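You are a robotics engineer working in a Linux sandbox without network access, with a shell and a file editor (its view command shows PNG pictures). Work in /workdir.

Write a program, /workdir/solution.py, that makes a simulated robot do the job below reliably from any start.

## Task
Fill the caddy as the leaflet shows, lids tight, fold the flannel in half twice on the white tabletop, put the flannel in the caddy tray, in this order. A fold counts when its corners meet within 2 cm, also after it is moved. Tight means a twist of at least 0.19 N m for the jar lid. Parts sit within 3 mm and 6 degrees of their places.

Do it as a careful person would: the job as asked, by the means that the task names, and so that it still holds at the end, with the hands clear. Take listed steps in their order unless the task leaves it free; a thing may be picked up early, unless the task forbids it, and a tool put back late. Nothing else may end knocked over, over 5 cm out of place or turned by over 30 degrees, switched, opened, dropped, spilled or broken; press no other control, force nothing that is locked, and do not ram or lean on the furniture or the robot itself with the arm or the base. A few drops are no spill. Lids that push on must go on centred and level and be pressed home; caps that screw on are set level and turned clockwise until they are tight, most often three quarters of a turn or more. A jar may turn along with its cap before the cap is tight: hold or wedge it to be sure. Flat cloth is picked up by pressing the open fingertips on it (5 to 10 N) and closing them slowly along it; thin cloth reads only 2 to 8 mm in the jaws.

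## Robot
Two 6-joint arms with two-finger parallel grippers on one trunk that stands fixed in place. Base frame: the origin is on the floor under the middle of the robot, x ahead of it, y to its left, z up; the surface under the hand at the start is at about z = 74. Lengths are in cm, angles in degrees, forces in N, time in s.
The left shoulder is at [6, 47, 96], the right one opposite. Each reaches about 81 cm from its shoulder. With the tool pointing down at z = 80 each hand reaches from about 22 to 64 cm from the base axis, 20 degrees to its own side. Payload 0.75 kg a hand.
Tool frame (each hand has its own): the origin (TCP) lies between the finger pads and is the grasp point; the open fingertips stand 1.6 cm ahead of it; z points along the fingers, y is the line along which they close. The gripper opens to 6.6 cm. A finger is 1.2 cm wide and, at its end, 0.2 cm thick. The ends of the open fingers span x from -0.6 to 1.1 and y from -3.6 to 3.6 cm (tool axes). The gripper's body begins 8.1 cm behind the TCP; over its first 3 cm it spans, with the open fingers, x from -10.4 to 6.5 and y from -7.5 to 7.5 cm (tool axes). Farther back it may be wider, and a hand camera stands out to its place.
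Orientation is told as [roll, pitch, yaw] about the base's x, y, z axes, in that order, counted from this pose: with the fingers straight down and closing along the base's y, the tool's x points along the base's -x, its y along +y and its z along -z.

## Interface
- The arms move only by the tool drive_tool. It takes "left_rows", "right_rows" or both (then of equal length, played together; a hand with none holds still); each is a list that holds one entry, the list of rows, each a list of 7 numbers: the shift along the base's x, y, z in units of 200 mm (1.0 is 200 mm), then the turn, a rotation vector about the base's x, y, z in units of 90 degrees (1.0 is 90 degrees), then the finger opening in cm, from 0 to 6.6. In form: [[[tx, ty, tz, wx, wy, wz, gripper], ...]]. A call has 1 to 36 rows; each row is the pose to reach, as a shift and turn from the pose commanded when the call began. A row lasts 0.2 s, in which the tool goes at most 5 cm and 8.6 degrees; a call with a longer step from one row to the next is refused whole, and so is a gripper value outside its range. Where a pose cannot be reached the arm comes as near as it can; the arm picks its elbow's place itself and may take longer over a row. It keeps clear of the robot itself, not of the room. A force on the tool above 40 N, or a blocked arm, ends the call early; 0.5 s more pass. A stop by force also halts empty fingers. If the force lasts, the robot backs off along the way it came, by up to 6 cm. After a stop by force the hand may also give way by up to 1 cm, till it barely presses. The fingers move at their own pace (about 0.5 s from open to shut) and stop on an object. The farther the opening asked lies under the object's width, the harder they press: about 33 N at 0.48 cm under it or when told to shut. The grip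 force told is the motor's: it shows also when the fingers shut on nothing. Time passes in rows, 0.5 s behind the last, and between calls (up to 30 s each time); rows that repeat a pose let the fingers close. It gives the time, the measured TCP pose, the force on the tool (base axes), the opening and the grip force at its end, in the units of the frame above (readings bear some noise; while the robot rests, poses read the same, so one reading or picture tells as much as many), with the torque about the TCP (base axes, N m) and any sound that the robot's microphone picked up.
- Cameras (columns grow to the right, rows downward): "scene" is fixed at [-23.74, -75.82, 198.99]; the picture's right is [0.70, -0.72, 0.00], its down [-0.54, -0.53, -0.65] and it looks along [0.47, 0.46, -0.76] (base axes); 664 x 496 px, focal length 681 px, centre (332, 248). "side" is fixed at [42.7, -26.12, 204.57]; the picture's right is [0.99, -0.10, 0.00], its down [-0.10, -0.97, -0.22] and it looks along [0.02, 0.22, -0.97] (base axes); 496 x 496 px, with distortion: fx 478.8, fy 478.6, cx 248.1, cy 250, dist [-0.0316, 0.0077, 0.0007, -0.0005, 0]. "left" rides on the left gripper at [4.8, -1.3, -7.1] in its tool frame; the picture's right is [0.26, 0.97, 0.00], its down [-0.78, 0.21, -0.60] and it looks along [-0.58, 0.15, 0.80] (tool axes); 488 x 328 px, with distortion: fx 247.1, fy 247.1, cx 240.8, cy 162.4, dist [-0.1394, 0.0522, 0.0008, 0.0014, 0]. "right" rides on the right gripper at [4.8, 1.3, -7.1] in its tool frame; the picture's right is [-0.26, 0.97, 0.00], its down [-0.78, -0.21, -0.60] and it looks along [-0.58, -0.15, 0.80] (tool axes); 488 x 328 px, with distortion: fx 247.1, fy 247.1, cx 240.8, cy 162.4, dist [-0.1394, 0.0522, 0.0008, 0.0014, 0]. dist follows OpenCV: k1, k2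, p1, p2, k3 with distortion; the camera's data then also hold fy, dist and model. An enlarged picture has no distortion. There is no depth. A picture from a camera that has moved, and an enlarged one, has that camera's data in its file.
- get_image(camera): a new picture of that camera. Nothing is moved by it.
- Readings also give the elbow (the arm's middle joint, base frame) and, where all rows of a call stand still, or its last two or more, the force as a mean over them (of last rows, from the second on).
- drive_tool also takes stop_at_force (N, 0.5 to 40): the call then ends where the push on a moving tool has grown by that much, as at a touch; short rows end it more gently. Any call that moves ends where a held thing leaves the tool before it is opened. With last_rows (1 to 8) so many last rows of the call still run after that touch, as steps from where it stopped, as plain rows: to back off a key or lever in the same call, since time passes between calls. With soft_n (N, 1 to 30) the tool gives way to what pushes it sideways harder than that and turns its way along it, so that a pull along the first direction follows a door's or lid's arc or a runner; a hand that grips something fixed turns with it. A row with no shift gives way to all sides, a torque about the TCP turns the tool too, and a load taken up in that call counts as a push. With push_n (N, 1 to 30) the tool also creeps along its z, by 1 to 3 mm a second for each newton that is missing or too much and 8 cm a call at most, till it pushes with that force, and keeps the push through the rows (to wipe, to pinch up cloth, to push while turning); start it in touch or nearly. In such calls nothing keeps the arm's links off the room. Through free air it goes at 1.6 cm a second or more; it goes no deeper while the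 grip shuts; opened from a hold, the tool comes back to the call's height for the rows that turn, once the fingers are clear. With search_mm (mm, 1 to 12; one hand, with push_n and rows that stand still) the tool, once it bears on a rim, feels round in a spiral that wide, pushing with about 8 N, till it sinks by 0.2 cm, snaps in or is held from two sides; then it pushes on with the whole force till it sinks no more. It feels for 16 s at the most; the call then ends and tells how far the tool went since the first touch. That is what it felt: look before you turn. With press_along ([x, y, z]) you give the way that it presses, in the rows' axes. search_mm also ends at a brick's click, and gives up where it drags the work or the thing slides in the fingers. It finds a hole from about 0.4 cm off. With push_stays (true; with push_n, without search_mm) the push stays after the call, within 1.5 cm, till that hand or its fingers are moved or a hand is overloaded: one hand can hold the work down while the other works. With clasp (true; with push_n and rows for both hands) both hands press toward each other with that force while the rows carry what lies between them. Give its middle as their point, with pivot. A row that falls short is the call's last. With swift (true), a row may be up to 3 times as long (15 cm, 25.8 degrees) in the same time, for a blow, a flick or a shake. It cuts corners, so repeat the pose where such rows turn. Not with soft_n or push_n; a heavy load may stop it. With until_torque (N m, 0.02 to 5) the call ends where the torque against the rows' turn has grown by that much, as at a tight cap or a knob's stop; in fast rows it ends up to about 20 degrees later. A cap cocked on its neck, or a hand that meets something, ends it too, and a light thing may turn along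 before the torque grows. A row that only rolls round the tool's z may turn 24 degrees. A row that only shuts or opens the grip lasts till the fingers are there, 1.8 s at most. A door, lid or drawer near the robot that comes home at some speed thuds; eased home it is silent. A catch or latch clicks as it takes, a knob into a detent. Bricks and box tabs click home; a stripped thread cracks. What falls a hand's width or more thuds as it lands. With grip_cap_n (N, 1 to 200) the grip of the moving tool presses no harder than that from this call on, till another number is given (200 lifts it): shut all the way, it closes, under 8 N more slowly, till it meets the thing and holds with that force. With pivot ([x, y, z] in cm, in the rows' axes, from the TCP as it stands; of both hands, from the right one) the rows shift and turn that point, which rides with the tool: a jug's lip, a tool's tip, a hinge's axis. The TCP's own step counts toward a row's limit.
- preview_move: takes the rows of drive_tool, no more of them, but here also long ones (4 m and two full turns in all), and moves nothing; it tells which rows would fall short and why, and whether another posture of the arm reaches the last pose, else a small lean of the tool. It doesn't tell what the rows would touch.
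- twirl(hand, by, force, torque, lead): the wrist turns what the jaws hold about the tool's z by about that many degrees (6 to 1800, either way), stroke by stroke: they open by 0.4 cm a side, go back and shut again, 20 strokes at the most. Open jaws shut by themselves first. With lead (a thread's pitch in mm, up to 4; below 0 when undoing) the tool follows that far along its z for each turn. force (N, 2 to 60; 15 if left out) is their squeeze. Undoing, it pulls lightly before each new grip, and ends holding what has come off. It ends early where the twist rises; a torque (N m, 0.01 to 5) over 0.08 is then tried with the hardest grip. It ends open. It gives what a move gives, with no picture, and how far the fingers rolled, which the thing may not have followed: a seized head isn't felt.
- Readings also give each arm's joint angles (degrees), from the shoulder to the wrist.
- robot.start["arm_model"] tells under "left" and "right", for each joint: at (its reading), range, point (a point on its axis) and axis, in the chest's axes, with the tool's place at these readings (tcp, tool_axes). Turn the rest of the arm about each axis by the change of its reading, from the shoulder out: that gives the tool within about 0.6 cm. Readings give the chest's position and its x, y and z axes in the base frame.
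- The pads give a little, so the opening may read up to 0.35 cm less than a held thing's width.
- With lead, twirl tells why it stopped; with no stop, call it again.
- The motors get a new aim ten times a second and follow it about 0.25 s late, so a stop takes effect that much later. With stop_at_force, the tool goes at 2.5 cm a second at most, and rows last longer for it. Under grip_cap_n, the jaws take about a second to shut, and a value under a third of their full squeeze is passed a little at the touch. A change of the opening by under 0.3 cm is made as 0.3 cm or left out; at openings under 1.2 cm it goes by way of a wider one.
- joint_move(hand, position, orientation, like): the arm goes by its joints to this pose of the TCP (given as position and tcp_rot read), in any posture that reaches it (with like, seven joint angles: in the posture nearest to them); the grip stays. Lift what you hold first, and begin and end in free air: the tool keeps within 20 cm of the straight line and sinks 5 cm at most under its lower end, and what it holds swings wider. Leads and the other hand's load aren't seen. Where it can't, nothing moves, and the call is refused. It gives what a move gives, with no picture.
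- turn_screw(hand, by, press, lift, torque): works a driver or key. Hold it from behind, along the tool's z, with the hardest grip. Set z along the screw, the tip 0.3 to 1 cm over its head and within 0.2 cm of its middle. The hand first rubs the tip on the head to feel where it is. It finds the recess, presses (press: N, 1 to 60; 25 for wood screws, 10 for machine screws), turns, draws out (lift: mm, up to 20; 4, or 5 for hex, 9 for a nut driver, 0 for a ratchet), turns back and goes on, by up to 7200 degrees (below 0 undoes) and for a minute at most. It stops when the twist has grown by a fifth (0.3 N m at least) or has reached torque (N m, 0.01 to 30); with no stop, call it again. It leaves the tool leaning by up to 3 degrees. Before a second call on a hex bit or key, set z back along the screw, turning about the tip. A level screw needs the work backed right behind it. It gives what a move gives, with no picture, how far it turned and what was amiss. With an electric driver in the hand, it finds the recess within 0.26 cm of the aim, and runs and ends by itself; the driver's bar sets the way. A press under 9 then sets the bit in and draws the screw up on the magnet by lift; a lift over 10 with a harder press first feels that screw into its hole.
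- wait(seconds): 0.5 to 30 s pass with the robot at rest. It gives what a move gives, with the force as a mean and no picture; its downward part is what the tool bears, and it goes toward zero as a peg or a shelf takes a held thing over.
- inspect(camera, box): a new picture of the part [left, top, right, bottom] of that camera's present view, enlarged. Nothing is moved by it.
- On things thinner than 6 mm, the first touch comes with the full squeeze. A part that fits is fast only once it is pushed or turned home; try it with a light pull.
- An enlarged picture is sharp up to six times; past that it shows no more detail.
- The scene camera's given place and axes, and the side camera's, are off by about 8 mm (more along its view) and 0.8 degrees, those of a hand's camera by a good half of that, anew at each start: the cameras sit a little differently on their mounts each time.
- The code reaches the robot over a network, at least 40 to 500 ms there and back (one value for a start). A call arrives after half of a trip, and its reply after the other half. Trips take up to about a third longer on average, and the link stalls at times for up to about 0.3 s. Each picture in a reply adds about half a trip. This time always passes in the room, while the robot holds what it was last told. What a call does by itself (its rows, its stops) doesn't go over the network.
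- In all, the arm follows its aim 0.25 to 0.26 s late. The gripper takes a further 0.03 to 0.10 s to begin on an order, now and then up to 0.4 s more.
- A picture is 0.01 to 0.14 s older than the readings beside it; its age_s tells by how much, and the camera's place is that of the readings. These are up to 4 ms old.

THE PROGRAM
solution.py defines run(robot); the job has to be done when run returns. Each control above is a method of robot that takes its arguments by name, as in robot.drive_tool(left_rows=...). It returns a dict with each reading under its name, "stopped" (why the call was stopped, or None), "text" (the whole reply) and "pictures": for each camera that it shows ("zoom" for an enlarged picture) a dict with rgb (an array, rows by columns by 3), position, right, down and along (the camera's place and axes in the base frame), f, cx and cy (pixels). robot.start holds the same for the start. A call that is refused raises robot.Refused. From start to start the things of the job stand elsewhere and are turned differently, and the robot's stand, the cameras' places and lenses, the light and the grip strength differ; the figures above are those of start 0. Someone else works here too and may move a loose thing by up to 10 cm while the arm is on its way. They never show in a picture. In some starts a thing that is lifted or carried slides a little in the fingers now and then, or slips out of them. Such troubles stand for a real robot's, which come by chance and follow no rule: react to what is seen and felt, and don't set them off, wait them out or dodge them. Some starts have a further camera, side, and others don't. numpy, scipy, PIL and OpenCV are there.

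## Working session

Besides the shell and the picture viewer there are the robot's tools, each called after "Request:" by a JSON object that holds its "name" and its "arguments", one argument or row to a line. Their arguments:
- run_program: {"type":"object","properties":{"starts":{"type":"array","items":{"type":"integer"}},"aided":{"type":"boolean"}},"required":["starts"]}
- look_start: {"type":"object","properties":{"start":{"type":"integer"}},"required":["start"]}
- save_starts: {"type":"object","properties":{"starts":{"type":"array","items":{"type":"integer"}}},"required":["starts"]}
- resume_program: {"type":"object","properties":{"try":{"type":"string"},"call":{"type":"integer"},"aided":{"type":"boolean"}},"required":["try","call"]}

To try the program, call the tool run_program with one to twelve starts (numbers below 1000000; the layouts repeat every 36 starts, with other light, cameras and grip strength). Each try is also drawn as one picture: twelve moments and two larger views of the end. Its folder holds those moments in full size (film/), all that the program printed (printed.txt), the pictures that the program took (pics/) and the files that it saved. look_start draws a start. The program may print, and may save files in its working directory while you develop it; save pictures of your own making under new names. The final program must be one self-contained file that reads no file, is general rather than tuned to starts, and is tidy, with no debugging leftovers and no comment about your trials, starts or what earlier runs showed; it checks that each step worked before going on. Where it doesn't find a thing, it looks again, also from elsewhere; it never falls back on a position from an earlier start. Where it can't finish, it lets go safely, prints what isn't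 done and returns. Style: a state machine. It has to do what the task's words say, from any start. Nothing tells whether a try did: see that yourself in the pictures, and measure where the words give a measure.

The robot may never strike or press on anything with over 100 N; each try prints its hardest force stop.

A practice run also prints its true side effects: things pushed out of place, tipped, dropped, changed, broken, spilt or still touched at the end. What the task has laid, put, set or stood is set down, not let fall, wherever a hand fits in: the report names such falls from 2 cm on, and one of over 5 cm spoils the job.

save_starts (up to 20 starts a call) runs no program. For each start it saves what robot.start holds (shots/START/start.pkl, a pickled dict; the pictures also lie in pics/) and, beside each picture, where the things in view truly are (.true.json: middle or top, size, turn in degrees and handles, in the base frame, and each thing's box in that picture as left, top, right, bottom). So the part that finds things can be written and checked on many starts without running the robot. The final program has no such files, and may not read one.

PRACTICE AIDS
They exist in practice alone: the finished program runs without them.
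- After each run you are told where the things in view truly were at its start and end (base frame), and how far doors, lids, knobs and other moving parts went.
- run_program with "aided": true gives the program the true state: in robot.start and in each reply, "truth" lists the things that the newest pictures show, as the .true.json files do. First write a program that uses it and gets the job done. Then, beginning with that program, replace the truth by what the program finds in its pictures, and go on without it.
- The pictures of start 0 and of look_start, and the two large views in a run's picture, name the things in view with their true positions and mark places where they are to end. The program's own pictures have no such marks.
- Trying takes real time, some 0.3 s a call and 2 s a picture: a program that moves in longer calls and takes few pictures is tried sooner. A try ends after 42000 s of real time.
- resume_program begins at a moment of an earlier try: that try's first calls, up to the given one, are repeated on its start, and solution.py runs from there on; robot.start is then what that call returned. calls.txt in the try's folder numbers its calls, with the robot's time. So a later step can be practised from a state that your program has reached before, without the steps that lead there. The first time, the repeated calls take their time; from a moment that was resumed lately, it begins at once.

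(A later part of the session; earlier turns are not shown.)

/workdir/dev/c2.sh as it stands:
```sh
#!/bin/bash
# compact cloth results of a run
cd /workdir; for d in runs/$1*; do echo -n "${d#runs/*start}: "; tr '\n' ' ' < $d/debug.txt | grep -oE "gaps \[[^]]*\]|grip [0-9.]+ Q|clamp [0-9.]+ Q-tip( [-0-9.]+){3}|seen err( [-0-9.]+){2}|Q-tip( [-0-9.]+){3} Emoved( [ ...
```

Request:
{"name": "run_program", "arguments": {
  "starts": [10057,10058,10059,10060,10061,10062,10063,10064,10065,10066,10067,10068],
  "aided": true
}}

```text
start 10057: the program ran to its end; ended at 1086 s after 583 calls; force stops 0; side effects: none; picture: runs/173_start10057/film.png
truly, at the start (base frame, cm): caddy middle [45.5, -25.8, 75.5], turned 95.0 degrees; soaking jar middle [28.3, 6.7, 76.8], turned 172.0 degrees; ring sieve middle [31.4, 43.4, 76.3], turned -8.0 degrees; silver wash bottle middle [33.2, 36.8, 78.5], turned 70.0 degrees; eye loupe middle [44.3, 30.1, 76.2], turned -42.0 degrees; ring brush middle [30.8, 31.2, 78.5], turned -62.0 degrees; jar lid middle [32.1, 51.1, 74.7], turned -140.0 degrees; bottle cap middle [47.9, 37.6, 75.0], turned -164.0 degrees; flannel middle [50.6, 4.7, 74.2], its own corners [[34.6, 17.9, 74.1], [37.1, -10.8, 74.3], [65.8, -8.6, 75.6], [64.3, 20.2, 74.1]], 96% lying open; white tabletop top [56.2, 7.5, 74.0], turned -90.0 degrees; caddy tray top [40.9, -26.1, 74.8], turned 95.0 degrees; leaflet middle [74.9, -2.4, 87.3], turned -90.0 degrees
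truly, at the end (base frame, cm): caddy middle [45.3, -25.9, 75.5], turned 95.0 degrees; soaking jar middle [55.7, -31.4, 77.6], turned 8.0 degrees; ring sieve middle [55.8, -31.5, 77.5], turned 116.0 degrees; silver wash bottle middle [57.2, -24.2, 79.3], turned -18.0 degrees; eye loupe middle [56.7, -17.5, 77.0], turned 135.0 degrees; ring brush middle [52.0, -21.3, 79.3], turned -149.0 degrees; jar lid middle [55.7, -31.4, 80.0], turned -158.0 degrees; bottle cap middle [57.2, -24.2, 83.4], turned 168.0 degrees; flannel middle [41.4, -25.7, 75.3], its own corners [[35.1, -32.3, 74.9], [34.1, -33.0, 75.6], [34.3, -33.2, 75.2], [34.8, -32.6, 75.1]], 27% lying open; white tabletop top [56.2, 7.5, 74.0], turned -90.0 degrees; caddy tray top [40.7, -26.3, 74.8], turned 95.0 degrees
done

start 10058: the program ran to its end; ended at 918 s after 549 calls; force stops 0; side effects: none; picture: runs/173_start10058/film.png
truly, at the start (base frame, cm): caddy middle [39.5, -23.8, 75.5], turned 174.0 degrees; soaking jar middle [23.0, 31.6, 76.8], turned 161.0 degrees; ring sieve middle [39.6, 33.9, 76.3], turned -44.0 degrees; silver wash bottle middle [34.7, 41.0, 78.5], turned -141.0 degrees; eye loupe middle [46.8, 48.8, 76.2], turned -111.0 degrees; ring brush middle [41.1, 44.5, 78.5], turned -77.0 degrees; jar lid middle [26.5, 46.4, 74.7], turned 137.0 degrees; bottle cap middle [22.4, 11.1, 75.0], turned -45.0 degrees; flannel middle [41.9, 11.6, 74.2], its own corners [[25.8, 24.5, 74.1], [28.5, -3.8, 74.3], [58.0, -1.4, 74.1], [55.5, 27.1, 74.1]], 97% lying open; white tabletop top [51.2, 12.5, 74.0], turned -90.0 degrees; caddy tray top [39.0, -28.4, 74.8], turned 174.0 degrees
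truly, at the end (base frame, cm): caddy middle [39.5, -23.8, 75.5], turned 174.0 degrees; soaking jar middle [46.9, -14.5, 77.6], turned 147.0 degrees; ring sieve middle [46.7, -14.6, 77.5], turned -35.0 degrees; silver wash bottle middle [34.7, 41.0, 78.5], turned -141.0 degrees; eye loupe middle [46.8, 48.8, 76.2], turned -111.0 degrees; ring brush middle [41.1, 44.5, 78.5], turned -77.0 degrees; jar lid middle [24.6, -4.9, 74.7], turned 55.0 degrees; bottle cap middle [22.4, 11.1, 75.0], turned -45.0 degrees; flannel middle [41.9, 11.6, 74.2], its own corners [[25.8, 24.5, 74.1], [28.5, -3.8, 74.3], [58.0, -1.4, 74.1], [55.5, 27.1, 74.1]], 97% lying open; white tabletop top [51.2, 12.5, 74.0], turned -90.0 degrees; caddy tray top [39.0, -28.4, 74.8], turned 174.0 degrees; supply carton middle [75.5, 52.0, 79.0], turned -87.0 degrees; leaflet middle [71.5, 4.2, 87.3], turned -88.0 degrees
seat: the lid has swung in the fingers
seat: the lid has swung in the fingers
seat: the lid has swung in the fingers
seat: the lid has swung in the fingers
seat: the lid has swung in the fingers
seat: the lid has swung in the fingers
not done: seat the lid, seat the bottle, seat the cap, seat the loupe, seat the brush, fold the flannel once, fold it again, put it in the tray

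start 10059: the program ran to its end; ended at 983 s after 581 calls; force stops 0; side effects: none; picture: runs/173_start10059/film.png
truly, at the start (base frame, cm): caddy middle [40.8, -27.4, 75.5], turned 94.0 degrees; soaking jar middle [53.3, 26.9, 76.8], turned -82.0 degrees; ring sieve middle [28.7, 30.4, 76.3], turned -65.0 degrees; silver wash bottle middle [30.9, -2.3, 78.5], turned 114.0 degrees; eye loupe middle [49.2, 48.7, 76.2], turned 84.0 degrees; ring brush middle [50.5, 43.9, 78.5], turned -67.0 degrees; jar lid middle [35.7, 48.7, 74.7], turned 28.0 degrees; bottle cap middle [43.0, 26.5, 75.0], turned 8.0 degrees; flannel middle [48.2, 4.5, 74.2], its own corners [[31.9, 17.2, 74.1], [34.9, -11.2, 74.3], [64.5, -8.3, 74.1], [61.6, 20.2, 74.1]], 96% lying open; white tabletop top [56.2, 7.5, 74.0], turned -90.0 degrees; caddy tray top [36.3, -27.7, 74.8], turned 94.0 degrees; leaflet middle [76.6, -5.4, 87.3], turned -90.0 degrees
truly, at the end (base frame, cm): caddy middle [40.8, -27.4, 75.5], turned 94.0 degrees; soaking jar middle [51.3, -33.0, 77.6], turned 29.0 degrees; ring sieve middle [51.4, -33.0, 77.5], turned 64.0 degrees; silver wash bottle middle [52.7, -25.8, 79.3], turned 94.0 degrees; eye loupe middle [52.3, -19.2, 77.0], turned -51.0 degrees; ring brush middle [47.5, -22.9, 79.3], turned 166.0 degrees; jar lid middle [51.3, -33.0, 80.0], turned -148.0 degrees; bottle cap middle [52.7, -25.8, 83.4], turned -35.0 degrees; flannel middle [36.9, -27.7, 75.2], its own corners [[30.2, -34.6, 74.9], [29.7, -34.8, 75.6], [30.3, -35.3, 75.2], [30.1, -34.8, 75.1]], 26% lying open; white tabletop top [56.2, 7.5, 74.0], turned -90.0 degrees; caddy tray top [36.3, -27.7, 74.8], turned 94.0 degrees
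done

start 10060: the program ran to its end; ended at 990 s after 622 calls; force stops 0; side effects: none; picture: runs/173_start10060/film.png
truly, at the start (base frame, cm): caddy middle [51.3, -32.5, 75.5], turned -94.0 degrees; soaking jar middle [38.0, 27.4, 76.8], turned -117.0 degrees; ring sieve middle [43.7, 44.2, 76.3], turned -139.0 degrees; silver wash bottle middle [29.2, 22.9, 78.5], turned -161.0 degrees; eye loupe middle [49.2, 34.4, 76.2], turned -169.0 degrees; ring brush middle [33.6, 37.5, 78.5], turned -94.0 degrees; jar lid middle [28.6, 29.8, 74.7], turned 79.0 degrees; bottle cap middle [33.9, 53.4, 75.0], turned 145.0 degrees; flannel middle [48.2, 4.5, 74.2], its own corners [[31.9, 17.2, 74.1], [34.9, -11.2, 74.3], [64.5, -8.3, 74.1], [61.6, 20.2, 74.1]], 96% lying open; white tabletop top [56.2, 7.5, 74.0], turned -90.0 degrees; caddy tray top [55.9, -32.8, 74.8], turned -94.0 degrees
truly, at the end (base frame, cm): caddy middle [51.3, -32.5, 75.5], turned -94.0 degrees; soaking jar middle [41.8, -25.3, 77.6], turned 7.0 degrees; ring sieve middle [41.8, -25.2, 77.5], turned -29.0 degrees; silver wash bottle middle [39.4, -32.3, 79.3], turned 151.0 degrees; eye loupe middle [38.8, -38.9, 77.0], turned 123.0 degrees; ring brush middle [44.0, -35.9, 79.3], turned -89.0 degrees; jar lid middle [41.8, -25.3, 80.0], turned 87.0 degrees; bottle cap middle [39.4, -32.3, 83.4], turned 66.0 degrees; flannel middle [55.7, -32.4, 75.3], its own corners [[49.2, -38.5, 74.9], [48.5, -36.8, 77.8], [47.0, -38.9, 74.9], [48.6, -38.7, 75.1]], 28% lying open; white tabletop top [56.2, 7.5, 74.0], turned -90.0 degrees; caddy tray top [55.9, -32.8, 74.8], turned -94.0 degrees; leaflet middle [78.1, -8.0, 87.3], turned -90.0 degrees
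view_flannel: the flannel's corners do not meet
view_flannel: the flannel's corners do not meet
view_flannel: the flannel's corners do not meet
view_flannel: the flannel's corners do not meet
view_flannel: the flannel's corners do not meet
view_flannel: the flannel's corners do not meet
not done: put it in the tray

start 10061: the program ran to its end; ended at 465 s after 257 calls; force stops 0; side effects: none; picture: runs/173_start10061/film.png
truly, at the start (base frame, cm): caddy middle [46.0, -31.0, 75.5], turned -77.0 degrees; soaking jar middle [61.1, 40.4, 76.8], turned 134.0 degrees; ring sieve middle [56.3, 22.7, 76.3], turned 109.0 degrees; silver wash bottle middle [36.4, 49.0, 78.5], turned 91.0 degrees; eye loupe middle [43.2, 35.5, 76.2], turned -102.0 degrees; ring brush middle [37.1, 38.1, 78.5], turned -125.0 degrees; jar lid middle [30.2, 21.7, 74.7], turned 19.0 degrees; bottle cap middle [31.8, 35.5, 75.0], turned -167.0 degrees; flannel middle [50.7, 4.0, 74.2], its own corners [[34.2, 16.3, 74.1], [37.8, -12.0, 74.3], [67.4, -8.4, 74.4], [63.7, 20.0, 74.1]], 97% lying open; white tabletop top [56.2, 7.5, 74.0], turned -90.0 degrees; caddy tray top [50.5, -30.0, 74.8], turned -77.0 degrees
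truly, at the end (base frame, cm): caddy middle [46.0, -31.0, 75.5], turned -77.0 degrees; soaking jar middle [34.9, -27.1, 77.6], turned 119.0 degrees; ring sieve middle [37.8, 8.5, 75.5], turned -89.0 degrees; silver wash bottle middle [36.4, 49.0, 78.5], turned 91.0 degrees; eye loupe middle [43.2, 35.5, 76.2], turned -102.0 degrees; ring brush middle [37.1, 38.1, 78.5], turned -125.0 degrees; jar lid middle [30.2, 21.7, 74.7], turned 19.0 degrees; bottle cap middle [31.8, 35.5, 75.0], turned -167.0 degrees; flannel middle [50.8, 4.0, 74.2], its own corners [[34.2, 16.3, 74.1], [37.8, -12.0, 74.2], [67.4, -8.4, 74.4], [63.8, 20.0, 74.1]], 96% lying open; white tabletop top [56.2, 7.5, 74.0], turned -90.0 degrees; caddy tray top [50.5, -30.0, 74.8], turned -77.0 degrees; leaflet middle [76.9, -2.3, 87.3], turned -93.0 degrees
hand_over: stopped in row 8 (left hand): the held thing left the tool; the commanded pose is now the measured one
hand_over: stopped in row 24 (left hand): the held thing left the tool; the commanded pose is now the measured one
hand_over: the sieve is not in the jaws
hand_over: the sieve is not in the jaws
hand_over: the sieve is not in the jaws
hand_over: the sieve is not where it was
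not done: seat the sieve, seat the lid, seat the bottle, seat the cap, seat the loupe, seat the brush, fold the flannel once, fold it again, put it in the tray

start 10062: the program ran to its end; ended at 1094 s after 554 calls; force stops 0; side effects: none; picture: runs/173_start10062/film.png
truly, at the start (base frame, cm): caddy middle [44.5, -30.5, 75.5], turned -67.0 degrees; soaking jar middle [37.9, 36.3, 76.8], turned -117.0 degrees; ring sieve middle [50.6, 37.3, 76.3], turned 74.0 degrees; silver wash bottle middle [57.1, 29.5, 78.5], turned 10.0 degrees; eye loupe middle [28.6, 10.4, 76.2], turned 101.0 degrees; ring brush middle [38.5, 45.5, 78.5], turned -67.0 degrees; jar lid middle [28.3, 46.5, 74.7], turned -106.0 degrees; bottle cap middle [35.1, 51.2, 75.0], turned -34.0 degrees; flannel middle [50.1, 4.4, 74.2], its own corners [[33.8, 17.2, 74.1], [36.9, -11.3, 74.3], [66.0, -8.5, 75.0], [63.4, 20.1, 74.1]], 97% lying open; white tabletop top [56.2, 7.5, 74.0], turned -90.0 degrees; caddy tray top [48.8, -28.8, 74.8], turned -67.0 degrees
truly, at the end (base frame, cm): caddy middle [44.5, -30.5, 75.5], turned -67.0 degrees; soaking jar middle [32.7, -28.5, 77.6], turned 56.0 degrees; silver wash bottle middle [33.7, -35.9, 79.3], turned -6.0 degrees; eye loupe middle [36.3, -42.0, 77.0], turned 101.0 degrees; ring brush middle [39.6, -37.0, 79.3], turned -41.0 degrees; jar lid middle [32.7, -28.5, 80.0], turned 176.0 degrees; bottle cap middle [33.7, -35.9, 83.4], turned -141.0 degrees; flannel middle [48.5, -28.9, 75.3], its own corners [[44.3, -37.0, 74.9], [43.4, -36.3, 77.3], [44.3, -38.6, 75.3], [44.3, -37.5, 75.1]], 27% lying open; white tabletop top [56.2, 7.5, 74.0], turned -90.0 degrees; caddy tray top [48.8, -28.8, 74.8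], turned -67.0 degrees
done

start 10063: the program ran to its end; ended at 1454 s after 872 calls; force stops 0; side effects: none; picture: runs/173_start10063/film.png
truly, at the start (base frame, cm): caddy middle [42.9, -26.8, 75.5], turned 72.0 degrees; soaking jar middle [46.1, 28.6, 76.8], turned 1.0 degrees; ring sieve middle [42.8, 37.4, 76.3], turned -128.0 degrees; silver wash bottle middle [37.6, 22.7, 78.5], turned 158.0 degrees; eye loupe middle [47.1, 54.6, 76.2], turned -9.0 degrees; ring brush middle [49.8, 47.4, 78.5], turned -78.0 degrees; jar lid middle [33.1, 42.3, 74.7], turned -77.0 degrees; bottle cap middle [27.5, 23.8, 75.0], turned 15.0 degrees; flannel middle [47.4, 6.7, 74.2], its own corners [[30.4, 18.4, 74.1], [35.1, -9.8, 74.3], [64.4, -5.1, 74.1], [59.8, 23.2, 74.1]], 97% lying open; white tabletop top [56.2, 7.5, 74.0], turned -90.0 degrees; caddy tray top [38.5, -25.3, 74.8], turned 72.0 degrees; supply carton middle [80.5, 47.0, 79.0], turned -87.0 degrees
truly, at the end (base frame, cm): caddy middle [42.9, -26.7, 75.5], turned 72.0 degrees; soaking jar middle [50.3, -35.9, 77.6], turned -56.0 degrees; ring sieve middle [50.4, -36.0, 77.5], turned -175.0 degrees; silver wash bottle middle [37.6, 22.7, 78.5], turned 158.0 degrees; eye loupe middle [47.1, 54.6, 76.2], turned -9.0 degrees; ring brush middle [49.8, 47.4, 78.5], turned -78.0 degrees; jar lid middle [50.3, -35.9, 80.0], turned 78.0 degrees; bottle cap middle [27.5, 23.8, 75.0], turned 15.0 degrees; flannel middle [47.4, 6.7, 74.2], its own corners [[30.4, 18.4, 74.1], [35.1, -9.8, 74.3], [64.4, -5.1, 74.1], [59.8, 23.2, 74.1]], 97% lying open; white tabletop top [56.2, 7.5, 74.0], turned -90.0 degrees; caddy tray top [38.5, -25.3, 74.8], turned 72.0 degrees;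 leaflet middle [78.1, -13.7, 87.3], turned -89.0 degrees
seat: the jar has swung in the fingers
secure: the lid does not get tight
secure: the lid does not get tight
secure: the lid does not get tight
secure: the lid does not get tight
secure: the lid does not get tight
secure: the lid does not get tight
not done: seat the lid, seat the bottle, seat the cap, seat the loupe, seat the brush, fold the flannel once, fold it again, put it in the tray

start 10064: the program ran to its end; ended at 929 s after 540 calls; force stops 0; side effects: none; picture: runs/173_start10064/film.png
truly, at the start (base frame, cm): caddy middle [38.1, -32.7, 75.5], turned -70.0 degrees; soaking jar middle [22.0, -1.2, 76.8], turned 49.0 degrees; ring sieve middle [48.7, 48.6, 76.3], turned -50.0 degrees; silver wash bottle middle [37.4, 53.2, 78.5], turned 144.0 degrees; eye loupe middle [44.5, 36.2, 76.2], turned -50.0 degrees; ring brush middle [32.3, 47.6, 78.5], turned -55.0 degrees; jar lid middle [24.7, 30.0, 74.7], turned 173.0 degrees; bottle cap middle [21.8, 7.6, 75.0], turned -155.0 degrees; flannel middle [44.4, 8.5, 74.2], its own corners [[28.7, 22.0, 74.1], [30.4, -6.6, 74.3], [60.1, -5.1, 74.1], [58.5, 23.6, 74.1]], 97% lying open; white tabletop top [51.2, 7.5, 74.0], turned -90.0 degrees; caddy tray top [42.5, -31.1, 74.8], turned -70.0 degrees; leaflet middle [72.2, -1.7, 87.3], turned -88.0 degrees
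truly, at the end (base frame, cm): caddy middle [38.2, -32.7, 75.5], turned -70.0 degrees; soaking jar middle [26.5, -30.1, 77.6], turned -67.0 degrees; ring sieve middle [26.5, -30.0, 77.5], turned 75.0 degrees; silver wash bottle middle [27.2, -37.4, 79.3], turned 47.0 degrees; eye loupe middle [29.4, -43.7, 77.0], turned -99.0 degrees; ring brush middle [32.9, -38.9, 79.3], turned -173.0 degrees; jar lid middle [26.5, -30.1, 80.0], turned 161.0 degrees; bottle cap middle [27.2, -37.4, 83.4], turned 82.0 degrees; flannel middle [43.3, -31.5, 75.2], its own corners [[39.6, -40.5, 74.9], [38.2, -40.0, 75.7], [38.8, -40.4, 75.5], [39.5, -40.8, 75.1]], 27% lying open; white tabletop top [51.2, 7.5, 74.0], turned -90.0 degrees; caddy tray top [42.5, -31.1, 74.8], turned -70.0 degrees
done

start 10065: the program ran to its end; ended at 988 s after 564 calls; force stops 0; side effects: none; picture: runs/173_start10065/film.png
truly, at the start (base frame, cm): caddy middle [39.7, -29.6, 75.5], turned 15.0 degrees; soaking jar middle [31.7, 21.8, 76.8], turned 30.0 degrees; ring sieve middle [27.0, 7.2, 76.3], turned -28.0 degrees; silver wash bottle middle [39.2, 30.1, 78.5], turned 151.0 degrees; eye loupe middle [56.8, 28.0, 76.2], turned 35.0 degrees; ring brush middle [43.5, 36.0, 78.5], turned -54.0 degrees; jar lid middle [35.2, 38.6, 74.7], turned 11.0 degrees; bottle cap middle [48.3, 28.7, 75.0], turned 127.0 degrees; flannel middle [48.2, 4.5, 74.2], its own corners [[31.9, 17.2, 74.1], [34.9, -11.2, 74.3], [64.5, -8.3, 74.1], [61.6, 20.2, 74.1]], 96% lying open; white tabletop top [56.2, 7.5, 74.0], turned -90.0 degrees; caddy tray top [38.6, -25.2, 74.8], turned 15.0 degrees
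truly, at the end (base frame, cm): caddy middle [39.7, -29.6, 75.5], turned 15.0 degrees; soaking jar middle [36.0, -40.9, 77.6], turned 155.0 degrees; ring sieve middle [36.0, -41.0, 77.5], turned 124.0 degrees; silver wash bottle middle [43.6, -41.1, 79.3], turned 21.0 degrees; eye loupe middle [50.0, -39.4, 77.0], turned -158.0 degrees; ring brush middle [45.5, -35.4, 79.3], turned 117.0 degrees; jar lid middle [36.0, -40.9, 80.0], turned -63.0 degrees; bottle cap middle [43.6, -41.1, 83.4], turned 24.0 degrees; flannel middle [39.4, -24.8, 75.2], its own corners [[47.7, -30.2, 74.9], [47.6, -30.3, 75.6], [47.7, -30.1, 75.2], [48.0, -30.0, 75.0]], 26% lying open; white tabletop top [56.2, 7.5, 74.0], turned -90.0 degrees; caddy tray top [38.6, -25.2, 74.8], turned 15.0 degrees
done

start 10066: the program ran to its end; ended at 1048 s after 659 calls; force stops 0; side effects: none; picture: runs/173_start10066/film.png
truly, at the start (base frame, cm): caddy middle [39.9, -27.0, 75.5], turned 110.0 degrees; soaking jar middle [36.4, 55.4, 76.8], turned 158.0 degrees; ring sieve middle [34.0, 30.6, 76.3], turned -14.0 degrees; silver wash bottle middle [23.8, 21.4, 78.5], turned -2.0 degrees; eye loupe middle [53.1, 37.9, 76.2], turned -1.0 degrees; ring brush middle [38.7, 38.2, 78.5], turned -99.0 degrees; jar lid middle [34.2, 44.4, 74.7], turned -96.0 degrees; bottle cap middle [33.0, 37.0, 75.0], turned -108.0 degrees; flannel middle [45.4, 9.7, 74.2], its own corners [[28.8, 22.0, 74.1], [32.6, -6.3, 74.3], [62.0, -2.7, 74.1], [58.3, 25.8, 74.1]], 97% lying open; white tabletop top [51.2, 12.5, 74.0], turned -90.0 degrees; caddy tray top [35.6, -28.5, 74.8], turned 110.0 degrees; leaflet middle [73.2, -5.1, 87.3], turned -91.0 degrees
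truly, at the end (base frame, cm): caddy middle [39.9, -27.0, 75.5], turned 110.0 degrees; soaking jar middle [51.5, -29.6, 77.6], turned -59.0 degrees; ring sieve middle [51.5, -29.5, 77.5], turned 73.0 degrees; silver wash bottle middle [50.9, -22.2, 79.3], turned 48.0 degrees; eye loupe middle [48.7, -15.9, 77.0], turned -147.0 degrees; ring brush middle [45.1, -20.9, 79.3], turned 167.0 degrees; jar lid middle [51.5, -29.6, 80.0], turned 160.0 degrees; bottle cap middle [50.9, -22.2, 83.4], turned 92.0 degrees; flannel middle [35.9, -28.8, 75.3], its own corners [[31.6, -37.1, 74.9], [30.2, -37.1, 75.6], [31.0, -37.8, 75.2], [31.2, -37.4, 75.1]], 27% lying open; white tabletop top [51.2, 12.5, 74.0], turned -90.0 degrees; caddy tray top [35.6, -28.5, 74.8], turned 110.0 degrees
seat: the lid has swung in the fingers
done

start 10067: the program ran to its end; ended at 923 s after 561 calls; force stops 0; side effects: none; picture: runs/173_start10067/film.png
truly, at the start (base frame, cm): caddy middle [40.3, -25.1, 75.5], turned -88.0 degrees; soaking jar middle [28.9, 2.8, 76.8], turned 64.0 degrees; ring sieve middle [38.7, 31.3, 76.3], turned 133.0 degrees; silver wash bottle middle [55.7, 54.5, 78.5], turned 117.0 degrees; eye loupe middle [42.4, 47.9, 76.2], turned 176.0 degrees; ring brush middle [27.4, 40.9, 78.5], turned -87.0 degrees; jar lid middle [33.7, 47.4, 74.7], turned 44.0 degrees; bottle cap middle [39.1, 40.4, 75.0], turned -102.0 degrees; flannel middle [48.2, 4.5, 74.2], its own corners [[31.9, 17.2, 74.1], [34.9, -11.2, 74.3], [64.5, -8.3, 74.1], [61.6, 20.2, 74.1]], 96% lying open; white tabletop top [56.2, 7.5, 74.0], turned -90.0 degrees; caddy tray top [44.9, -25.0, 74.8], turned -88.0 degrees; leaflet middle [76.6, -2.0, 87.3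], turned -93.0 degrees
truly, at the end (base frame, cm): caddy middle [40.3, -25.1, 75.5], turned -88.0 degrees; soaking jar middle [30.0, -19.0, 77.6], turned -118.0 degrees; ring sieve middle [29.9, -19.0, 77.5], turned -87.0 degrees; silver wash bottle middle [28.4, -26.2, 79.3], turned 20.0 degrees; eye loupe middle [28.6, -32.8, 77.0], turned 90.0 degrees; ring brush middle [33.5, -29.3, 79.3], turned -81.0 degrees; jar lid middle [30.0, -19.0, 80.0], turned 12.0 degrees; bottle cap middle [28.4, -26.2, 83.4], turned -152.0 degrees; flannel middle [45.4, -24.6, 75.3], its own corners [[38.2, -30.5, 74.9], [36.5, -29.7, 75.5], [36.7, -30.4, 75.2], [37.9, -30.6, 75.1]], 27% lying open; white tabletop top [56.2, 7.5, 74.0], turned -90.0 degrees; caddy tray top [44.9, -25.0, 74.8], turned -88.0 degrees
done

start 10068: the program ran to its end; ended at 980 s after 572 calls; force stops 0; side effects: none; picture: runs/173_start10068/film.png
truly, at the start (base frame, cm): caddy middle [41.0, -18.3, 75.5], turned -94.0 degrees; soaking jar middle [53.4, 39.1, 76.8], turned 55.0 degrees; ring sieve middle [39.9, 40.4, 76.3], turned -135.0 degrees; silver wash bottle middle [34.7, 30.1, 78.5], turned 76.0 degrees; eye loupe middle [27.0, 28.5, 76.2], turned -163.0 degrees; ring brush middle [44.5, 45.9, 78.5], turned -76.0 degrees; jar lid middle [24.5, 47.9, 74.7], turned -68.0 degrees; bottle cap middle [24.0, 10.5, 75.0], turned 90.0 degrees; flannel middle [43.2, 9.5, 74.2], its own corners [[26.9, 22.2, 74.1], [29.9, -6.2, 74.3], [59.5, -3.3, 74.1], [56.6, 25.2, 74.1]], 96% lying open; white tabletop top [51.2, 12.5, 74.0], turned -90.0 degrees; caddy tray top [45.6, -18.6, 74.8], turned -94.0 degrees; leaflet middle [72.6, -6.8, 87.3], turned -92.0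 degrees
truly, at the end (base frame, cm): caddy middle [41.0, -18.3, 75.5], turned -94.0 degrees; soaking jar middle [31.3, -11.2, 77.6], turned -73.0 degrees; ring sieve middle [31.4, -11.2, 77.5], turned 21.0 degrees; silver wash bottle middle [28.9, -18.2, 79.3], turned 18.0 degrees; eye loupe middle [28.5, -24.8, 77.0], turned 150.0 degrees; ring brush middle [33.7, -21.8, 79.3], turned -93.0 degrees; jar lid middle [31.3, -11.2, 80.0], turned -30.0 degrees; bottle cap middle [28.9, -18.2, 83.4], turned 5.0 degrees; flannel middle [46.1, -18.5, 75.2], its own corners [[38.4, -24.2, 74.9], [37.9, -24.6, 75.6], [38.4, -24.8, 75.2], [38.2, -24.5, 75.1]], 26% lying open; white tabletop top [51.2, 12.5, 74.0], turned -90.0 degrees; caddy tray top [45.5, -18.6, 74.8], turned -94.0 degrees
done
```

```bash
cd /workdir; sed -i 's/clamp \[0-9.\]+ Q-tip( \[-0-9.\]+){3}/ramp [0-9.]+ Q( [-0-9.]+){2}|clamp [0-9.]+ Q-tip( [-0-9.]+){3} d( [-0-9.]+){3}/; s/grip \[0-9.\]+ Q|//' dev/c2.sh; dev/c2.sh 173 | cut -c1-330; grep -vE "^(calib|misfit|survey|UNDER|caddy_view)" runs/173_start10058/debug.txt | awk '/pick right lid/{p=1} p' | head -40 | cut -c1-170
```

```text
10057: gaps [0.3 0.4]|ramp 0.26 Q -0.7 3.0|clamp 0.22 Q-tip -2.6 -2.6 2.1 d -0.2 -0.1 0.4|seen err 0.2 -0.1|Q-tip 0.3 -2.3 2.5 Emoved 0.5 0.7|end 1.56 Q-E 1.1 -0.5 0.4|scoop 0.34|true 9.3 10.3 9.9 9.9|TRAY [ 1. -0.] (-1, 0, 0) UNCURL -30.0 |tray 1.41|
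10058: TROUBLE 192|TROUBLE 240|TROUBLE 292|TROUBLE 353|TROUBLE 401|TROUBLE 534|
10059: gaps [0.3 0.5]|ramp 0.24 Q -0.4 3.2|clamp 0.24 Q-tip -2.3 -2.3 2.1 d -0.3 -0.1 0.4|seen err -0.2 0.2|Q-tip 0.4 -2.1 2.7 Emoved 0.7 0.9|end 1.64 Q-E 0.1 -0.5 0.7|scoop 0.45|true 8.7 9.8 9.7 9.8|TRAY [ 1. -0.] (-1, 0, 0) UNCURL -30.0 |tray 0.88|
10060: gaps [0.7 1.1]|ramp 0.23 Q -0.2 3.6|clamp 0.23 Q-tip -2.1 -2.1 1.5 d -3.4 -3.0 2.7|seen err 0.3 0.1|Q-tip -0.1 -1.6 2.1 Emoved 0.7 0.7|end 4.47 Q-E -0.6 -0.6 1.4|scoop 0.33|true 7.5 10.4 10.8 10.4|TRAY [-1. -0.] (-1, 0, 0) UNCURL -30.0 |tray 3.88|TROUBLE 583|TROUBLE 590|TROUBLE 597|TROUBLE 604|TROUBLE 611|TROUBLE 618|
10061: TROUBLE 113|TROUBLE 144|TROUBLE 170|TROUBLE 198|TROUBLE 228|TROUBLE 251|
10062: gaps [0.3 0.5]|ramp 0.27 Q -0.3 3.1|clamp 0.29 Q-tip -1.7 -2.3 1.7 d -2.4 -1.0 2.2|seen err -0.1 -0.2|Q-tip 0.4 -2.0 1.7 Emoved -0.1 0.0|end 3.74 Q-E -0.3 -0.6 1.1|scoop 0.46|true 8.3 11.2 10.6 10.5|TRAY [-1. -0.] (-1, 0, 0) UNCURL -30.0 |tray 3.18|
10063: TROUBLE 91|TROUBLE 346|TROUBLE 450|TROUBLE 552|TROUBLE 655|TROUBLE 761|TROUBLE 866|
10064: gaps [0.3 0.5]|ramp 0.26 Q -0.2 3.4|clamp 0.26 Q-tip -2.2 -2.0 1.7 d -0.2 -0.2 0.5|seen err 0.4 -0.5|Q-tip 0.1 -2.0 1.7 Emoved 1.2 1.5|end 2.40 Q-E -1.0 -0.9 0.6|scoop 0.48|AGAIN|true 9.6 11.3 11.9 11.9|TRAY [-1. 0.] (-1, 0, 0) UNCURL -30.0 |tray 1.69|
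10065: gaps [0.2 0.5]|ramp 0.27 Q -0.1 2.9|clamp 0.27 Q-tip -1.9 -1.6 2.0 d -0.1 -0.2 0.3|seen err -0.2 -0.7|Q-tip 0.4 -1.8 2.3 Emoved 1.0 0.3|end 1.27 Q-E -0.6 -0.4 0.5|scoop 0.48|AGAIN|true 9.9 11.0 11.6 11.5|TRAY [-1. 0.] (-1, 0, 0) |tray 0.78|
10066: TROUBLE 203|gaps [0.4 0.4]|ramp 0.24 Q -0.6 2.8|clamp 0.24 Q-tip -2.7 -1.7 3.0 d -0.2 0.0 0.4|seen err -0.4 -0.1|Q-tip 0.3 -1.9 3.2 Emoved 0.3 0.4|end 1.71 Q-E 0.1 -0.5 0.4|scoop 0.36|true 8.1 9.8 9.8 9.9|TRAY [1. 0.] (-1, 0, 0) UNCURL -30.0 |tray 1.57|
10067: gaps [0.2 0.6]|ramp 0.26 Q -0.5 3.2|clamp 0.22 Q-tip -2.1 -2.5 2.3 d -0.3 0.0 0.4|seen err -0.7 -0.3|Q-tip 0.8 -2.2 2.6 Emoved 0.3 0.8|end 1.40 Q-E 0.2 -0.8 0.5|scoop 0.36|true 8.5 10.3 10.4 10.2|TRAY [-1. 0.] (-1, 0, 0) UNCURL -30.0 |tray 1.97|
10068: gaps [0.2 0.7]|ramp 0.24 Q -0.3 2.9|clamp 0.24 Q-tip -2.3 -2.8 2.0 d -0.1 -0.1 0.4|seen err 0.1 0.7|Q-tip 0.4 -3.0 2.5 Emoved 0.9 0.8|end 1.14 Q-E 0.4 -0.2 0.4|scoop 0.42|true 9.0 10.0 10.0 9.9|TRAY [-1. 0.] (-1, 0, 0) UNCURL -30.0 |tray 0.95|
pick right lid [1.28 0.   3.01 0.69] fit [ 0.05 -0.03  0.2 ] 0.86 63
gripped 5.47 0.06 [-0.07  0.03 -0.18]
hold lid 5.47 [ 0.1   0.02 -0.01 -0.04 -0.36] [0.03 0.02 0.05 0.62 1.5 ] 0.85 52
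hold lid 5.47 [ 0.02 -0.01 -0.01  0.   -0.08] [0.02 0.02 0.05 0.61 1.42] 1.0 61
hold lid 5.47 [ 0.01 -0.   -0.    0.   -0.16] [0.02 0.02 0.05 0.61 1.43] 0.97 60
low [ 0.   -0.02 -0.05  0.07  0.01 -0.07] [0.04 0.02 0.04 0.27 0.28 0.19] 0.99 91
enter lid 0.03 0.65 [ 0.1   0.09 -0.15] [-3.  -2.9 12.9]
swing lid 9.24 [-0.11 -0.   -0.03  0.08] 0.96 53
TRUE jar lid [ -6.48 -10.13  12.5 ] [47.0, -14.4, 86.5] 9 [85.2, 87.8]

TROUBLE 192 seat the lid has swung in the fingers [(array([ 29.97,  42.  , 102.25]), 6.56), (array([ 46.35, -14.15,  87.58]), 5.46)]
TRUE jar lid [ -6.47 -10.23  12.6 ] [47.0, -14.3, 86.6] 8 [85.3, 87.9]
hold lid 5.46 [-0.03  0.   -0.   -0.09  0.05] [0.02 0.02 0.06 0.59 1.22] 0.91 50
set_down 0.06 [-4.1 -8.9 11.9]
pick right lid [1.28 0.   3.01 0.68] fit [0.07 0.01 0.2 ] 0.79 56
gripped 5.47 0.11 [ 0.13 -0.    0.07]
hold lid 5.47 [ 0.07  0.01 -0.08 -0.09 -0.5 ] [0.02 0.02 0.06 0.61 1.44] 0.85 51
hold lid 5.47 [ 0.02 -0.01 -0.01 -0.07  0.02] [0.02 0.02 0.05 0.61 1.43] 0.97 57
hold lid 5.47 [-0.01 -0.    0.   -0.09  0.14] [0.02 0.02 0.05 0.61 1.4 ] 0.98 58
low [ 0.02 -0.01 -0.03  0.09  0.02 -0.07] [0.04 0.02 0.04 0.27 0.28 0.18] 0.97 96
enter lid 0.05 0.68 [ 0.23  0.17 -0.12] [ 2.   1.7 11.2]
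swing lid 7.88 [-0.02 -0.    0.03  0.02] 0.89 50
TRUE jar lid [ -6.65 -10.35  12.9 ] [47.2, -14.2, 86.9] 8 [85.6, 88.2]

TROUBLE 240 seat the lid has swung in the fingers [(array([ 47.75,  33.48, 100.57]), 6.56), (array([ 46.41, -14.12,  88.15]), 5.47)]
TRUE jar lid [ -6.65 -10.35  12.9 ] [47.2, -14.2, 86.9] 8 [85.6, 88.2]
hold lid 5.47 [-0.02  0.01 -0.01 -0.09  0.72] [0.02 0.02 0.06 0.6  1.18] 0.91 51
set_down -0.02 [-2.4 -4.4 12.8]
pick right lid [1.28 0.   3.   0.68] fit [ 0.06 -0.02  0.21] 0.86 62
gripped 5.47 0.32 [-0.05  0.31 -0.06]
hold lid 5.47 [ 0.05  0.02 -0.01 -0.09 -0.1 ] [0.02 0.02 0.05 0.61 1.46] 0.89 54
hold lid 5.47 [ 0.02 -0.   -0.01 -0.01 -0.04] [0.02 0.02 0.05 0.61 1.41] 0.95 58
hold lid 5.47 [-0.01 -0.01  0.01 -0.04 -0.07] [0.02 0.02 0.05 0.61 1.41] 0.97 59
low [ 0.03 -0.01 -0.04  0.08  0.01 -0.07] [0.04 0.02 0.04 0.27 0.28 0.19] 0.99 93
enter lid 0.17 0.71 [ 0.03  0.03 -0.09] [-6.  -5.4 12.2]
swing lid 5.28 [-0.01 -0.    0.03  0.07] 0.92 54
TRUE jar lid [ -6.57 -10.24  13.  ] [47.1, -14.3, 87.0] 6 [85.8, 88.2]

TROUBLE 292 seat the lid has swung in the fingers [(array([ 48.38,  33.4 , 100.35]), 6.56), (array([ 46.45, -14.05,  88.21]), 5.47)]
TRUE jar lid [ -6.57 -10.24  13.1 ] [47.1, -14.3, 87.1] 6 [85.9, 88.2]
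```

```bash
cd /workdir && for d in runs/16[12]_* runs/17[23]_*; do echo -n "${d#runs/*start}: "; grep -E "^TRUE soaking jar" $d/debug.txt | head -1 | grep -oE "\[[^]]*\]" | head -1 | tr '\n' ' '; grep -E "^enter lid|^swing lid|^TRUE jar lid" $d/debug.txt | head -4 | sed -E 's/enter lid [0-9.]+/E/; s/(swing lid [-0-9.]+).*/\1/; s/TRUE jar lid (\[[^]]*\]).*/T\1/; s/  */ /g' | uniq | tr '\n' '|' | cut -c1-150; echo; done; grep -n "HOLES" -A3 src/35_caddy.py | head -8
```

```text
10021: [-6.49 -9.87  3.6 ] E 0.25 [-0.02 -0.11 -0.55] [-11.7 -3.4 8.3]|T[-6.39 -9.88 6. ]|

10022: [ -6.39 -10.02   3.6 ] E 0.26 [ 0.08 0.04 -0.54] [0. 0.9 8.1]|T[ -6.29 -10.01 6. ]|

10023: [ -6.32 -10.08   3.6 ] E 0.67 [ 0.33 0.07 -0.13] [-0.6 -0.2 12.9]|swing lid [7.61] 0.91 53 [(np.float64(-8.0), 0.0), (np.float64(-5.8), 0.1), (np.float64(-2.9), 0.3), (np.fl

10024: [-6.52 -9.98  3.6 ] E 0.2 [ 0.04 0.01 -0.6 ] [1.4 0.4 9. ]|T[-6.52 -9.98 6. ]|

10025: [-27.76 -11.35   2.8 ] E 0.2 [ 0.03 0.04 -0.6 ] [ 0.2 0.5 10.3]|T[ -6.34 -10.13 6. ]|

10026: [-6.5  -9.95  3.6 ] T[-31.85 -4.4 0.7 ]|E 0.17 [ 0.05 0.02 -0.63] [-3.3 -3.3 11.1]|T[ -6.45 -10.08 6. ]|T[ -6.54 -10.04 6. ]|

10027: [ -6.4  -10.07   3.6 ] E 0.26 [-0.01 0.09 -0.54] [ 0.3 -0.3 10.6]|T[ -6.31 -10.04 6. ]|

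10028: [-6.47 -9.88  3.6 ] E 0.19 [ 0.12 0.03 -0.61] [ 0.1 0.1 14.8]|T[ -6.41 -10.01 6. ]|

10029: [-6.5  -9.96  3.6 ] E 0.18 [ 0.06 0.06 -0.62] [-0.2 0.4 12.5]|T[-6.6 -9.93 6. ]|

10030: [ -6.41 -10.01   3.6 ] E 0.18 [ 0.04 0.02 -0.62] [0.2 0.1 7.5]|T[-6.38 -9.92 6. ]|

10031: [-6.35 -9.98  3.6 ] E 0.39 [ 0.18 0.14 -0.41] [-0.5 -0.9 13.9]|T[ -6.46 -10.08 6. ]|

10032: [ -6.41 -10.07   3.6 ] E 0.26 [-0. -0.01 -0.54] [-1.3 -1.2 9.5]|T[ -6.41 -10.07 6. ]|

10033: [-6.49 -9.92  3.6 ] E 0.43 [ 0.22 0.09 -0.37] [-2.6 -2.8 19.4]|T[ -6.54 -10.01 6. ]|

10034: [ -6.3 -10.    3.6] E 0.23 [ 0.07 0.02 -0.57] [1. 0.1 9. ]|T[ -6.3 -10.1 6. ]|

10035: [ -6.4 -10.    3.6] E 0.2 [ 0.03 -0.02 -0.6 ] [-0.5 -0.4 11.5]|T[-6.4 -9.9 6. ]|

10036: [-6.36 -9.94  3.6 ] E 0.2 [ 0.02 0.02 -0.6 ] [ 1.2 0.2 11.9]|T[ -6.42 -10.07 6. ]|

10037: [-6.49 -9.87  3.6 ] E 0.48 [ 0.19 0.27 -0.32] [-3.8 -5. 15.8]|T[-6.29 -9.99 6. ]|

10038: [-52.15 -23.77   2.8 ] E 0.18 [ 0.05 -0. -0.62] [2.4 0.2 8.4]|T[ -6.32 -10.03 6. ]|

10039: [ -6.33 -10.14   3.6 ] E 0.19 [-0.01 -0.03 -0.61] [2.6 0.2 7.1]|T[-6.37 -9.94 6. ]|

10040: [-11.28  12.04  30.2 ] T[ 6.21 81.87 0.7 ]|

10041: [-6.37 -9.98  3.6 ] E 0.22 [-0.09 -0.01 -0.58] [-0.5 0. 7.5]|T[-6.28 -9.95 6. ]|

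10042: [ -6.41 -10.07   3.6 ] E 0.24 [ 0.02 0.02 -0.56] [-0.4 -0.1 8.1]|T[-6.32 -9.97 6. ]|

10043: [ -6.41 -10.01   3.6 ] E 0.24 [ 0. -0.01 -0.56] [-0.1 -0.5 13.6]|T[ -6.39 -10.1 6. ]|

10044: [-6.44 -9.8   3.6 ] E 0.17 [ 0.04 0.01 -0.63] [ 0.6 1.1 11. ]|T[-6.52 -9.99 6. ]|

10045: [-6.47 -9.97  3.6 ] T[-63.73 -12.86 0.7 ]|

10046: [-23.23   6.22  29.6 ] T[-3.66 64.11 0.7 ]|

10047: [ -6.5  -10.04   3.6 ] E 0.18 [ 0.11 0.13 -0.62] [-1.2 -0.3 13.6]|T[ -6.5 -10.04 6. ]|T[ -6.4 -10. 6. ]|

10048: [ -6.31 -10.04   3.6 ] E 0.19 [-0. 0.03 -0.61] [-0.6 -0.4 7.5]|T[ -6.28 -10.14 6. ]|T[ -6.31 -10.04 6. ]|

10049: [-6.53 -9.92  3.6 ] E 0.35 [ 0.14 0.1 -0.45] [1.3 1.2 7.6]|T[ -6.49 -10.12 6. ]|

10050: [-6.52 -9.99  3.6 ] E 0.62 [ 0.11 0.09 -0.18] [-0.7 0.3 13.5]|T[-6.39 -9.93 6. ]|

10051: [ -6.26 -10.07   3.6 ] E 0.22 [ 0.08 0.02 -0.58] [-1.7 -0.7 14.5]|T[ -6.36 -10.08 6. ]|

10052: [-6.49 -9.87  3.6 ] E 0.13 [-0.01 -0.03 -0.67] [-0.2 0.2 13.6]|T[-6.42 -9.98 6. ]|

10053: [ -6.28 -10.09   3.6 ] T[44.86 28.05 0.7 ]|

10054: [-19.38  28.97   2.8 ] E 0.15 [ 0.03 -0.03 -0.65] [-1.1 0. 15. ]|T[ -6.46 -10.06 6. ]|

10055: [-6.33 -9.98  3.6 ] E 0.22 [-0.03 0.01 -0.58] [ 1.3 1.8 11.3]|T[ -6.34 -10.08 6. ]|

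10056: [ -6.27 -10.01   3.6 ] E 0.44 [ 0.33 0.12 -0.36] [-5.5 -1.1 24.3]|T[ -6.48 -10.09 6. ]|

10057: [-6.39 -9.88  3.6 ] E 0.2 [ 0.04 -0.06 -0.6 ] [-3.3 -0.9 5.4]|T[-6.39 -9.88 6. ]|

10058: [ -6.39 -10.02   3.6 ] E 0.65 [ 0.1 0.09 -0.15] [-3. -2.9 12.9]|swing lid 9.24|T[ -6.48 -10.13 12.5 ]|T[ -6.47 -10.23 12.6 ]|

10059: [-6.41 -9.98  3.6 ] E 0.26 [-0.03 0.06 -0.54] [-6.7 -1.8 8. ]|T[-6.31 -9.98 6. ]|T[ -6.32 -10.08 6. ]|

10060: [-6.53 -9.88  3.6 ] E 0.2 [ 0.03 0.01 -0.6 ] [0.3 0.2 7.6]|T[-6.52 -9.98 6. ]|

10061: [-6.3  -9.94  3.6 ] T[-54.9 -3.54 0.7 ]|

10062: [-6.41 -9.99  3.6 ] E 0.49 [ 0.21 0.17 -0.31] [-1.6 -0.3 14. ]|T[ -6.45 -10.08 6. ]|

10063: [-6.52 -9.69 11.  ] E 0.55 [ 0.22 0.09 -0.25] [ 0.4 -0.3 11.2]|T[-6.46 -9.88 6. ]|

10064: [-6.47 -9.88  3.6 ] E 0.22 [ 0.06 0.05 -0.58] [-2.4 -3.6 17.6]|T[ -6.41 -10.01 6. ]|T[ -6.44 -10.11 6. ]|

10065: [-6.4  -9.98  3.6 ] E 0.35 [ 0.19 0.03 -0.45] [-1.7 -2.2 18.3]|T[-6.5 -9.96 6. ]|

10066: [-6.47 -9.88  3.6 ] E 0.76 [ 0.21 0.1 -0.04] [ 0.3 0.1 10.6]|swing lid 2.98|T[ -6.49 -10.52 13.2 ]|E 0.72 [ 0.21 0.06 -0.08] [-4.3 -1.6 11.6]|

10067: [-6.45 -9.88  3.6 ] E 0.15 [-0.02 -0.01 -0.65] [-1.2 -1.3 11. ]|T[ -6.46 -10.08 6. ]|

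10068: [-6.42 -9.97  3.6 ] E 0.59 [ 0.12 0.11 -0.21] [0. 1.6 8.8]|T[ -6.41 -10.17 6. ]|

11:HOLES = {"jar": (-6.4, -10.0, 2.62), "bottle": (0.8, -12.0, 1.63),
12-         "loupe": (7.4, -12.0, 1.52), "brush": (4.0, -7.0, 0.84)}
13-
14-
--
44:    for x, y, radius in HOLES.values():
45-        ring = circle(round((14 * radius + 10) * dense))
46-        hollows.append((np.array([x, y]), ring * radius, -ring, "felt", lambda d, r=radius: length(d) < r - 0.15))
```

```bash
cd /workdir && grep -vE "^(calib|misfit|survey|UNDER|caddy_view|hold)" runs/173_start10063/debug.txt | awk '/pick right lid/{p=1} p' | head -64 | cut -c1-130 | awk 'NR<12 || NR%2==0'; echo; grep "^bear" runs/173_start10059/debug.txt | head -34 | awk 'NR%3==0' | cut -c1-130
```

```text
pick right lid [1.76 0.   0.9  0.25] fit [-0.02  0.03  0.1 ] 0.88 64
gripped 5.51 0.07 [0.05 0.11 0.12]
low [-0.    0.02 -0.02 -0.03 -0.    0.  ] [0.04 0.04 0.07 0.26 0.29 0.19] 0.81 46
enter lid 0.04 0.55 [ 0.22  0.09 -0.25] [ 0.4 -0.3 11.2]
bear 22.0 24.0 tau 0.08 [-4.5  0.4  5.4] [-0.19  0.03  0.52]  (60.0, -177.0)
bear 26.8 24.0 tau 0.0 [-2.6 -0.9 15.2] [-0.17  0.03  0.47]  (82.0, 160.0)
bear 26.7 24.0 tau 0.02 [-1.1 -1.2 14.7] [-0.16  0.04  0.46]  (106.0, 136.0)
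bear 26.85 24.0 tau 0.07 [ 1.9  2.1 16.1] [-0.15  0.06  0.44]  (128.0, 113.0)
bear 26.3 24.0 tau 0.1 [-0.5  0.6 14.4] [-0.16  0.07  0.43]  (151.0, 90.0)
bear 26.6 24.0 tau -0.03 [-3.1 -0.5 14.3] [-0.13  0.07  0.38]  (175.0, 66.0)
bear 38.0 24.0 tau -0.01 [-5.1 -1.1 19.7] [ 0.07 -0.03  0.46]  (197.0, 43.0)
bear 42.65 24.0 tau -0.03 [-3.2 -1.1 22.7] [ 0.06 -0.04  0.44]  (221.0, 19.0)
bear 46.95 24.0 tau 0.03 [ 2.8  0.1 25.8] [0.   0.   0.39]  (266.0, -27.0)
bear 49.1 24.0 tau -0.05 [ 2.  -0.9 29.1] [-0.05  0.05  0.34]  (312.0, -74.0)
bear 49.0 24.0 tau 0.01 [ 0.5  1.  28.6] [-0.04  0.11  0.32]  (357.0, -120.0)
bear 49.2 24.0 tau 0.0 [-4.3 -1.7 27.1] [-0.04  0.17  0.29]  (44.0, -167.0)
bear 52.0 24.0 tau -0.06 [ 2.  -0.4 29. ] [0.   0.12 0.25]  (89.0, 147.0)
bear 38.0 24.0 tau 0.04 [-5.7 -1.4 20.3] [-0.03 -0.06  0.22]  (135.0, 99.0)
bear 44.8 24.0 tau -0.08 [-2.   0.1 26.5] [-0.08 -0.02  0.19]  (182.0, 52.0)
bear 47.1 24.0 tau 0.13 [ 1.   0.1 28.4] [-0.07  0.03  0.15]  (215.0, 7.0)
bear 47.9 24.0 tau 0.22 [-4.2 -0.7 27.7] [-0.04 -0.02  0.15]  (215.0, -37.0)
bear 49.0 24.0 tau 0.12 [-0.7 -1.  28.5] [-0.03  0.    0.14]  (219.0, -81.0)
bear 49.05 24.0 tau 0.13 [ 2.5  0.1 31.6] [0.01 0.05 0.13]  (220.0, -126.0)
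bear 48.4 24.0 tau 0.13 [ 0.1 -0.8 28.2] [0.06 0.04 0.12]  (219.0, -169.0)
bear 38.0 24.0 tau 0.07 [-2.8 -1.2 22.1] [ 0.06 -0.05  0.15]  (220.0, 145.0)
bear 44.3 24.0 tau 0.18 [-2.  -1.4 24.5] [-0.02 -0.04  0.16]  (220.0, 100.0)
bear 47.05 24.0 tau 0.22 [-3.2 -0.8 25.8] [-0.06 -0.03  0.16]  (220.0, 56.0)
bear 49.05 24.0 tau 0.14 [ 0.3 -0.2 28.9] [-0.06 -0.02  0.16]  (220.0, 12.0)
bear 47.8 24.0 tau 0.21 [ 0.2 -0.9 27.7] [-0.07  0.02  0.14]  (220.0, -32.0)
bear 48.15 24.0 tau 0.08 [-1.2 -0.9 29.2] [-0.06  0.16  0.12]  (220.0, -76.0)
bear 49.45 24.0 tau 0.13 [ 1.4  0.1 29.4] [0.05 0.14 0.14]  (219.0, -120.0)
bear 38.0 24.0 tau 0.08 [-4.7 -2.6 19.5] [ 0.06 -0.15  0.16]  (219.0, -166.0)
bear 46.1 24.0 tau 0.2 [-3.4 -0.8 24.5] [-0.01 -0.13  0.14]  (220.0, 148.0)
bear 48.9 24.0 tau 0.16 [-2.4 -1.2 28.2] [-0.09 -0.09  0.11]  (220.0, 104.0)
bear 50.0 24.0 tau 0.2 [-1.1 -0.8 27.8] [-0.17 -0.08  0.13]  (220.0, 59.0)
bear 51.3 24.0 tau 0.18 [ 0.2 -0.3 29.2] [-0.17  0.06  0.14]  (220.0, 15.0)
bear 51.05 24.0 tau 0.16 [ 0.9  0.2 30. ] [-0.05  0.28  0.14]  (220.0, -28.0)
bear 50.35 24.0 tau 0.12 [ 2.7  1.  28.1] [0.06 0.19 0.15]  (220.0, -71.0)

bear 25.2 24.0 tau 0.1 [-4.5 -0.8 15.5] [-0.14  0.01  0.36]  (71.0, 111.0)
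bear 24.45 24.0 tau 0.1 [-9.4 -3.2 15.9] [-0.23 -0.    0.31]  (140.0, 41.0)
bear 46.1 24.0 tau 0.02 [-3.8 -1.6 25.5] [ 0.04 -0.11  0.3 ]  (208.0, -29.0)
bear 48.5 24.0 tau 0.11 [-2.5 -0.9 28.3] [-0.09 -0.16  0.24]  (277.0, -99.0)
bear 49.5 24.0 tau 0.07 [-4.6 -0.7 30. ] [-0.18  0.03  0.17]  (345.0, -168.0)
bear 48.95 24.0 tau 0.03 [ 0.9  0.8 27.7] [-0.09  0.15  0.11]  (54.0, 123.0)
bear 43.0 24.0 tau 0.08 [ 6.6  1.5 25.3] [ 0.09 -0.08  0.08]  (122.0, 53.0)
bear 48.4 24.0 tau 0.35 [-4.5 -2.2 28.6] [-0.04 -0.13  0.01]  (174.0, -16.0)
bear 47.65 24.0 tau 0.3 [-5.9 -2.5 29.3] [-0.2   0.01  0.02]  (175.0, -82.0)
bear 46.6 24.0 tau 0.28 [ 1.1  0.6 30.1] [-0.13  0.14  0.03]  (177.0, -147.0)
bear 45.17 0.0 tau 0.03 [-2.89 -1.45 25.01] [ 0.    0.06 -0.05]  (177.0, -148.0)
```

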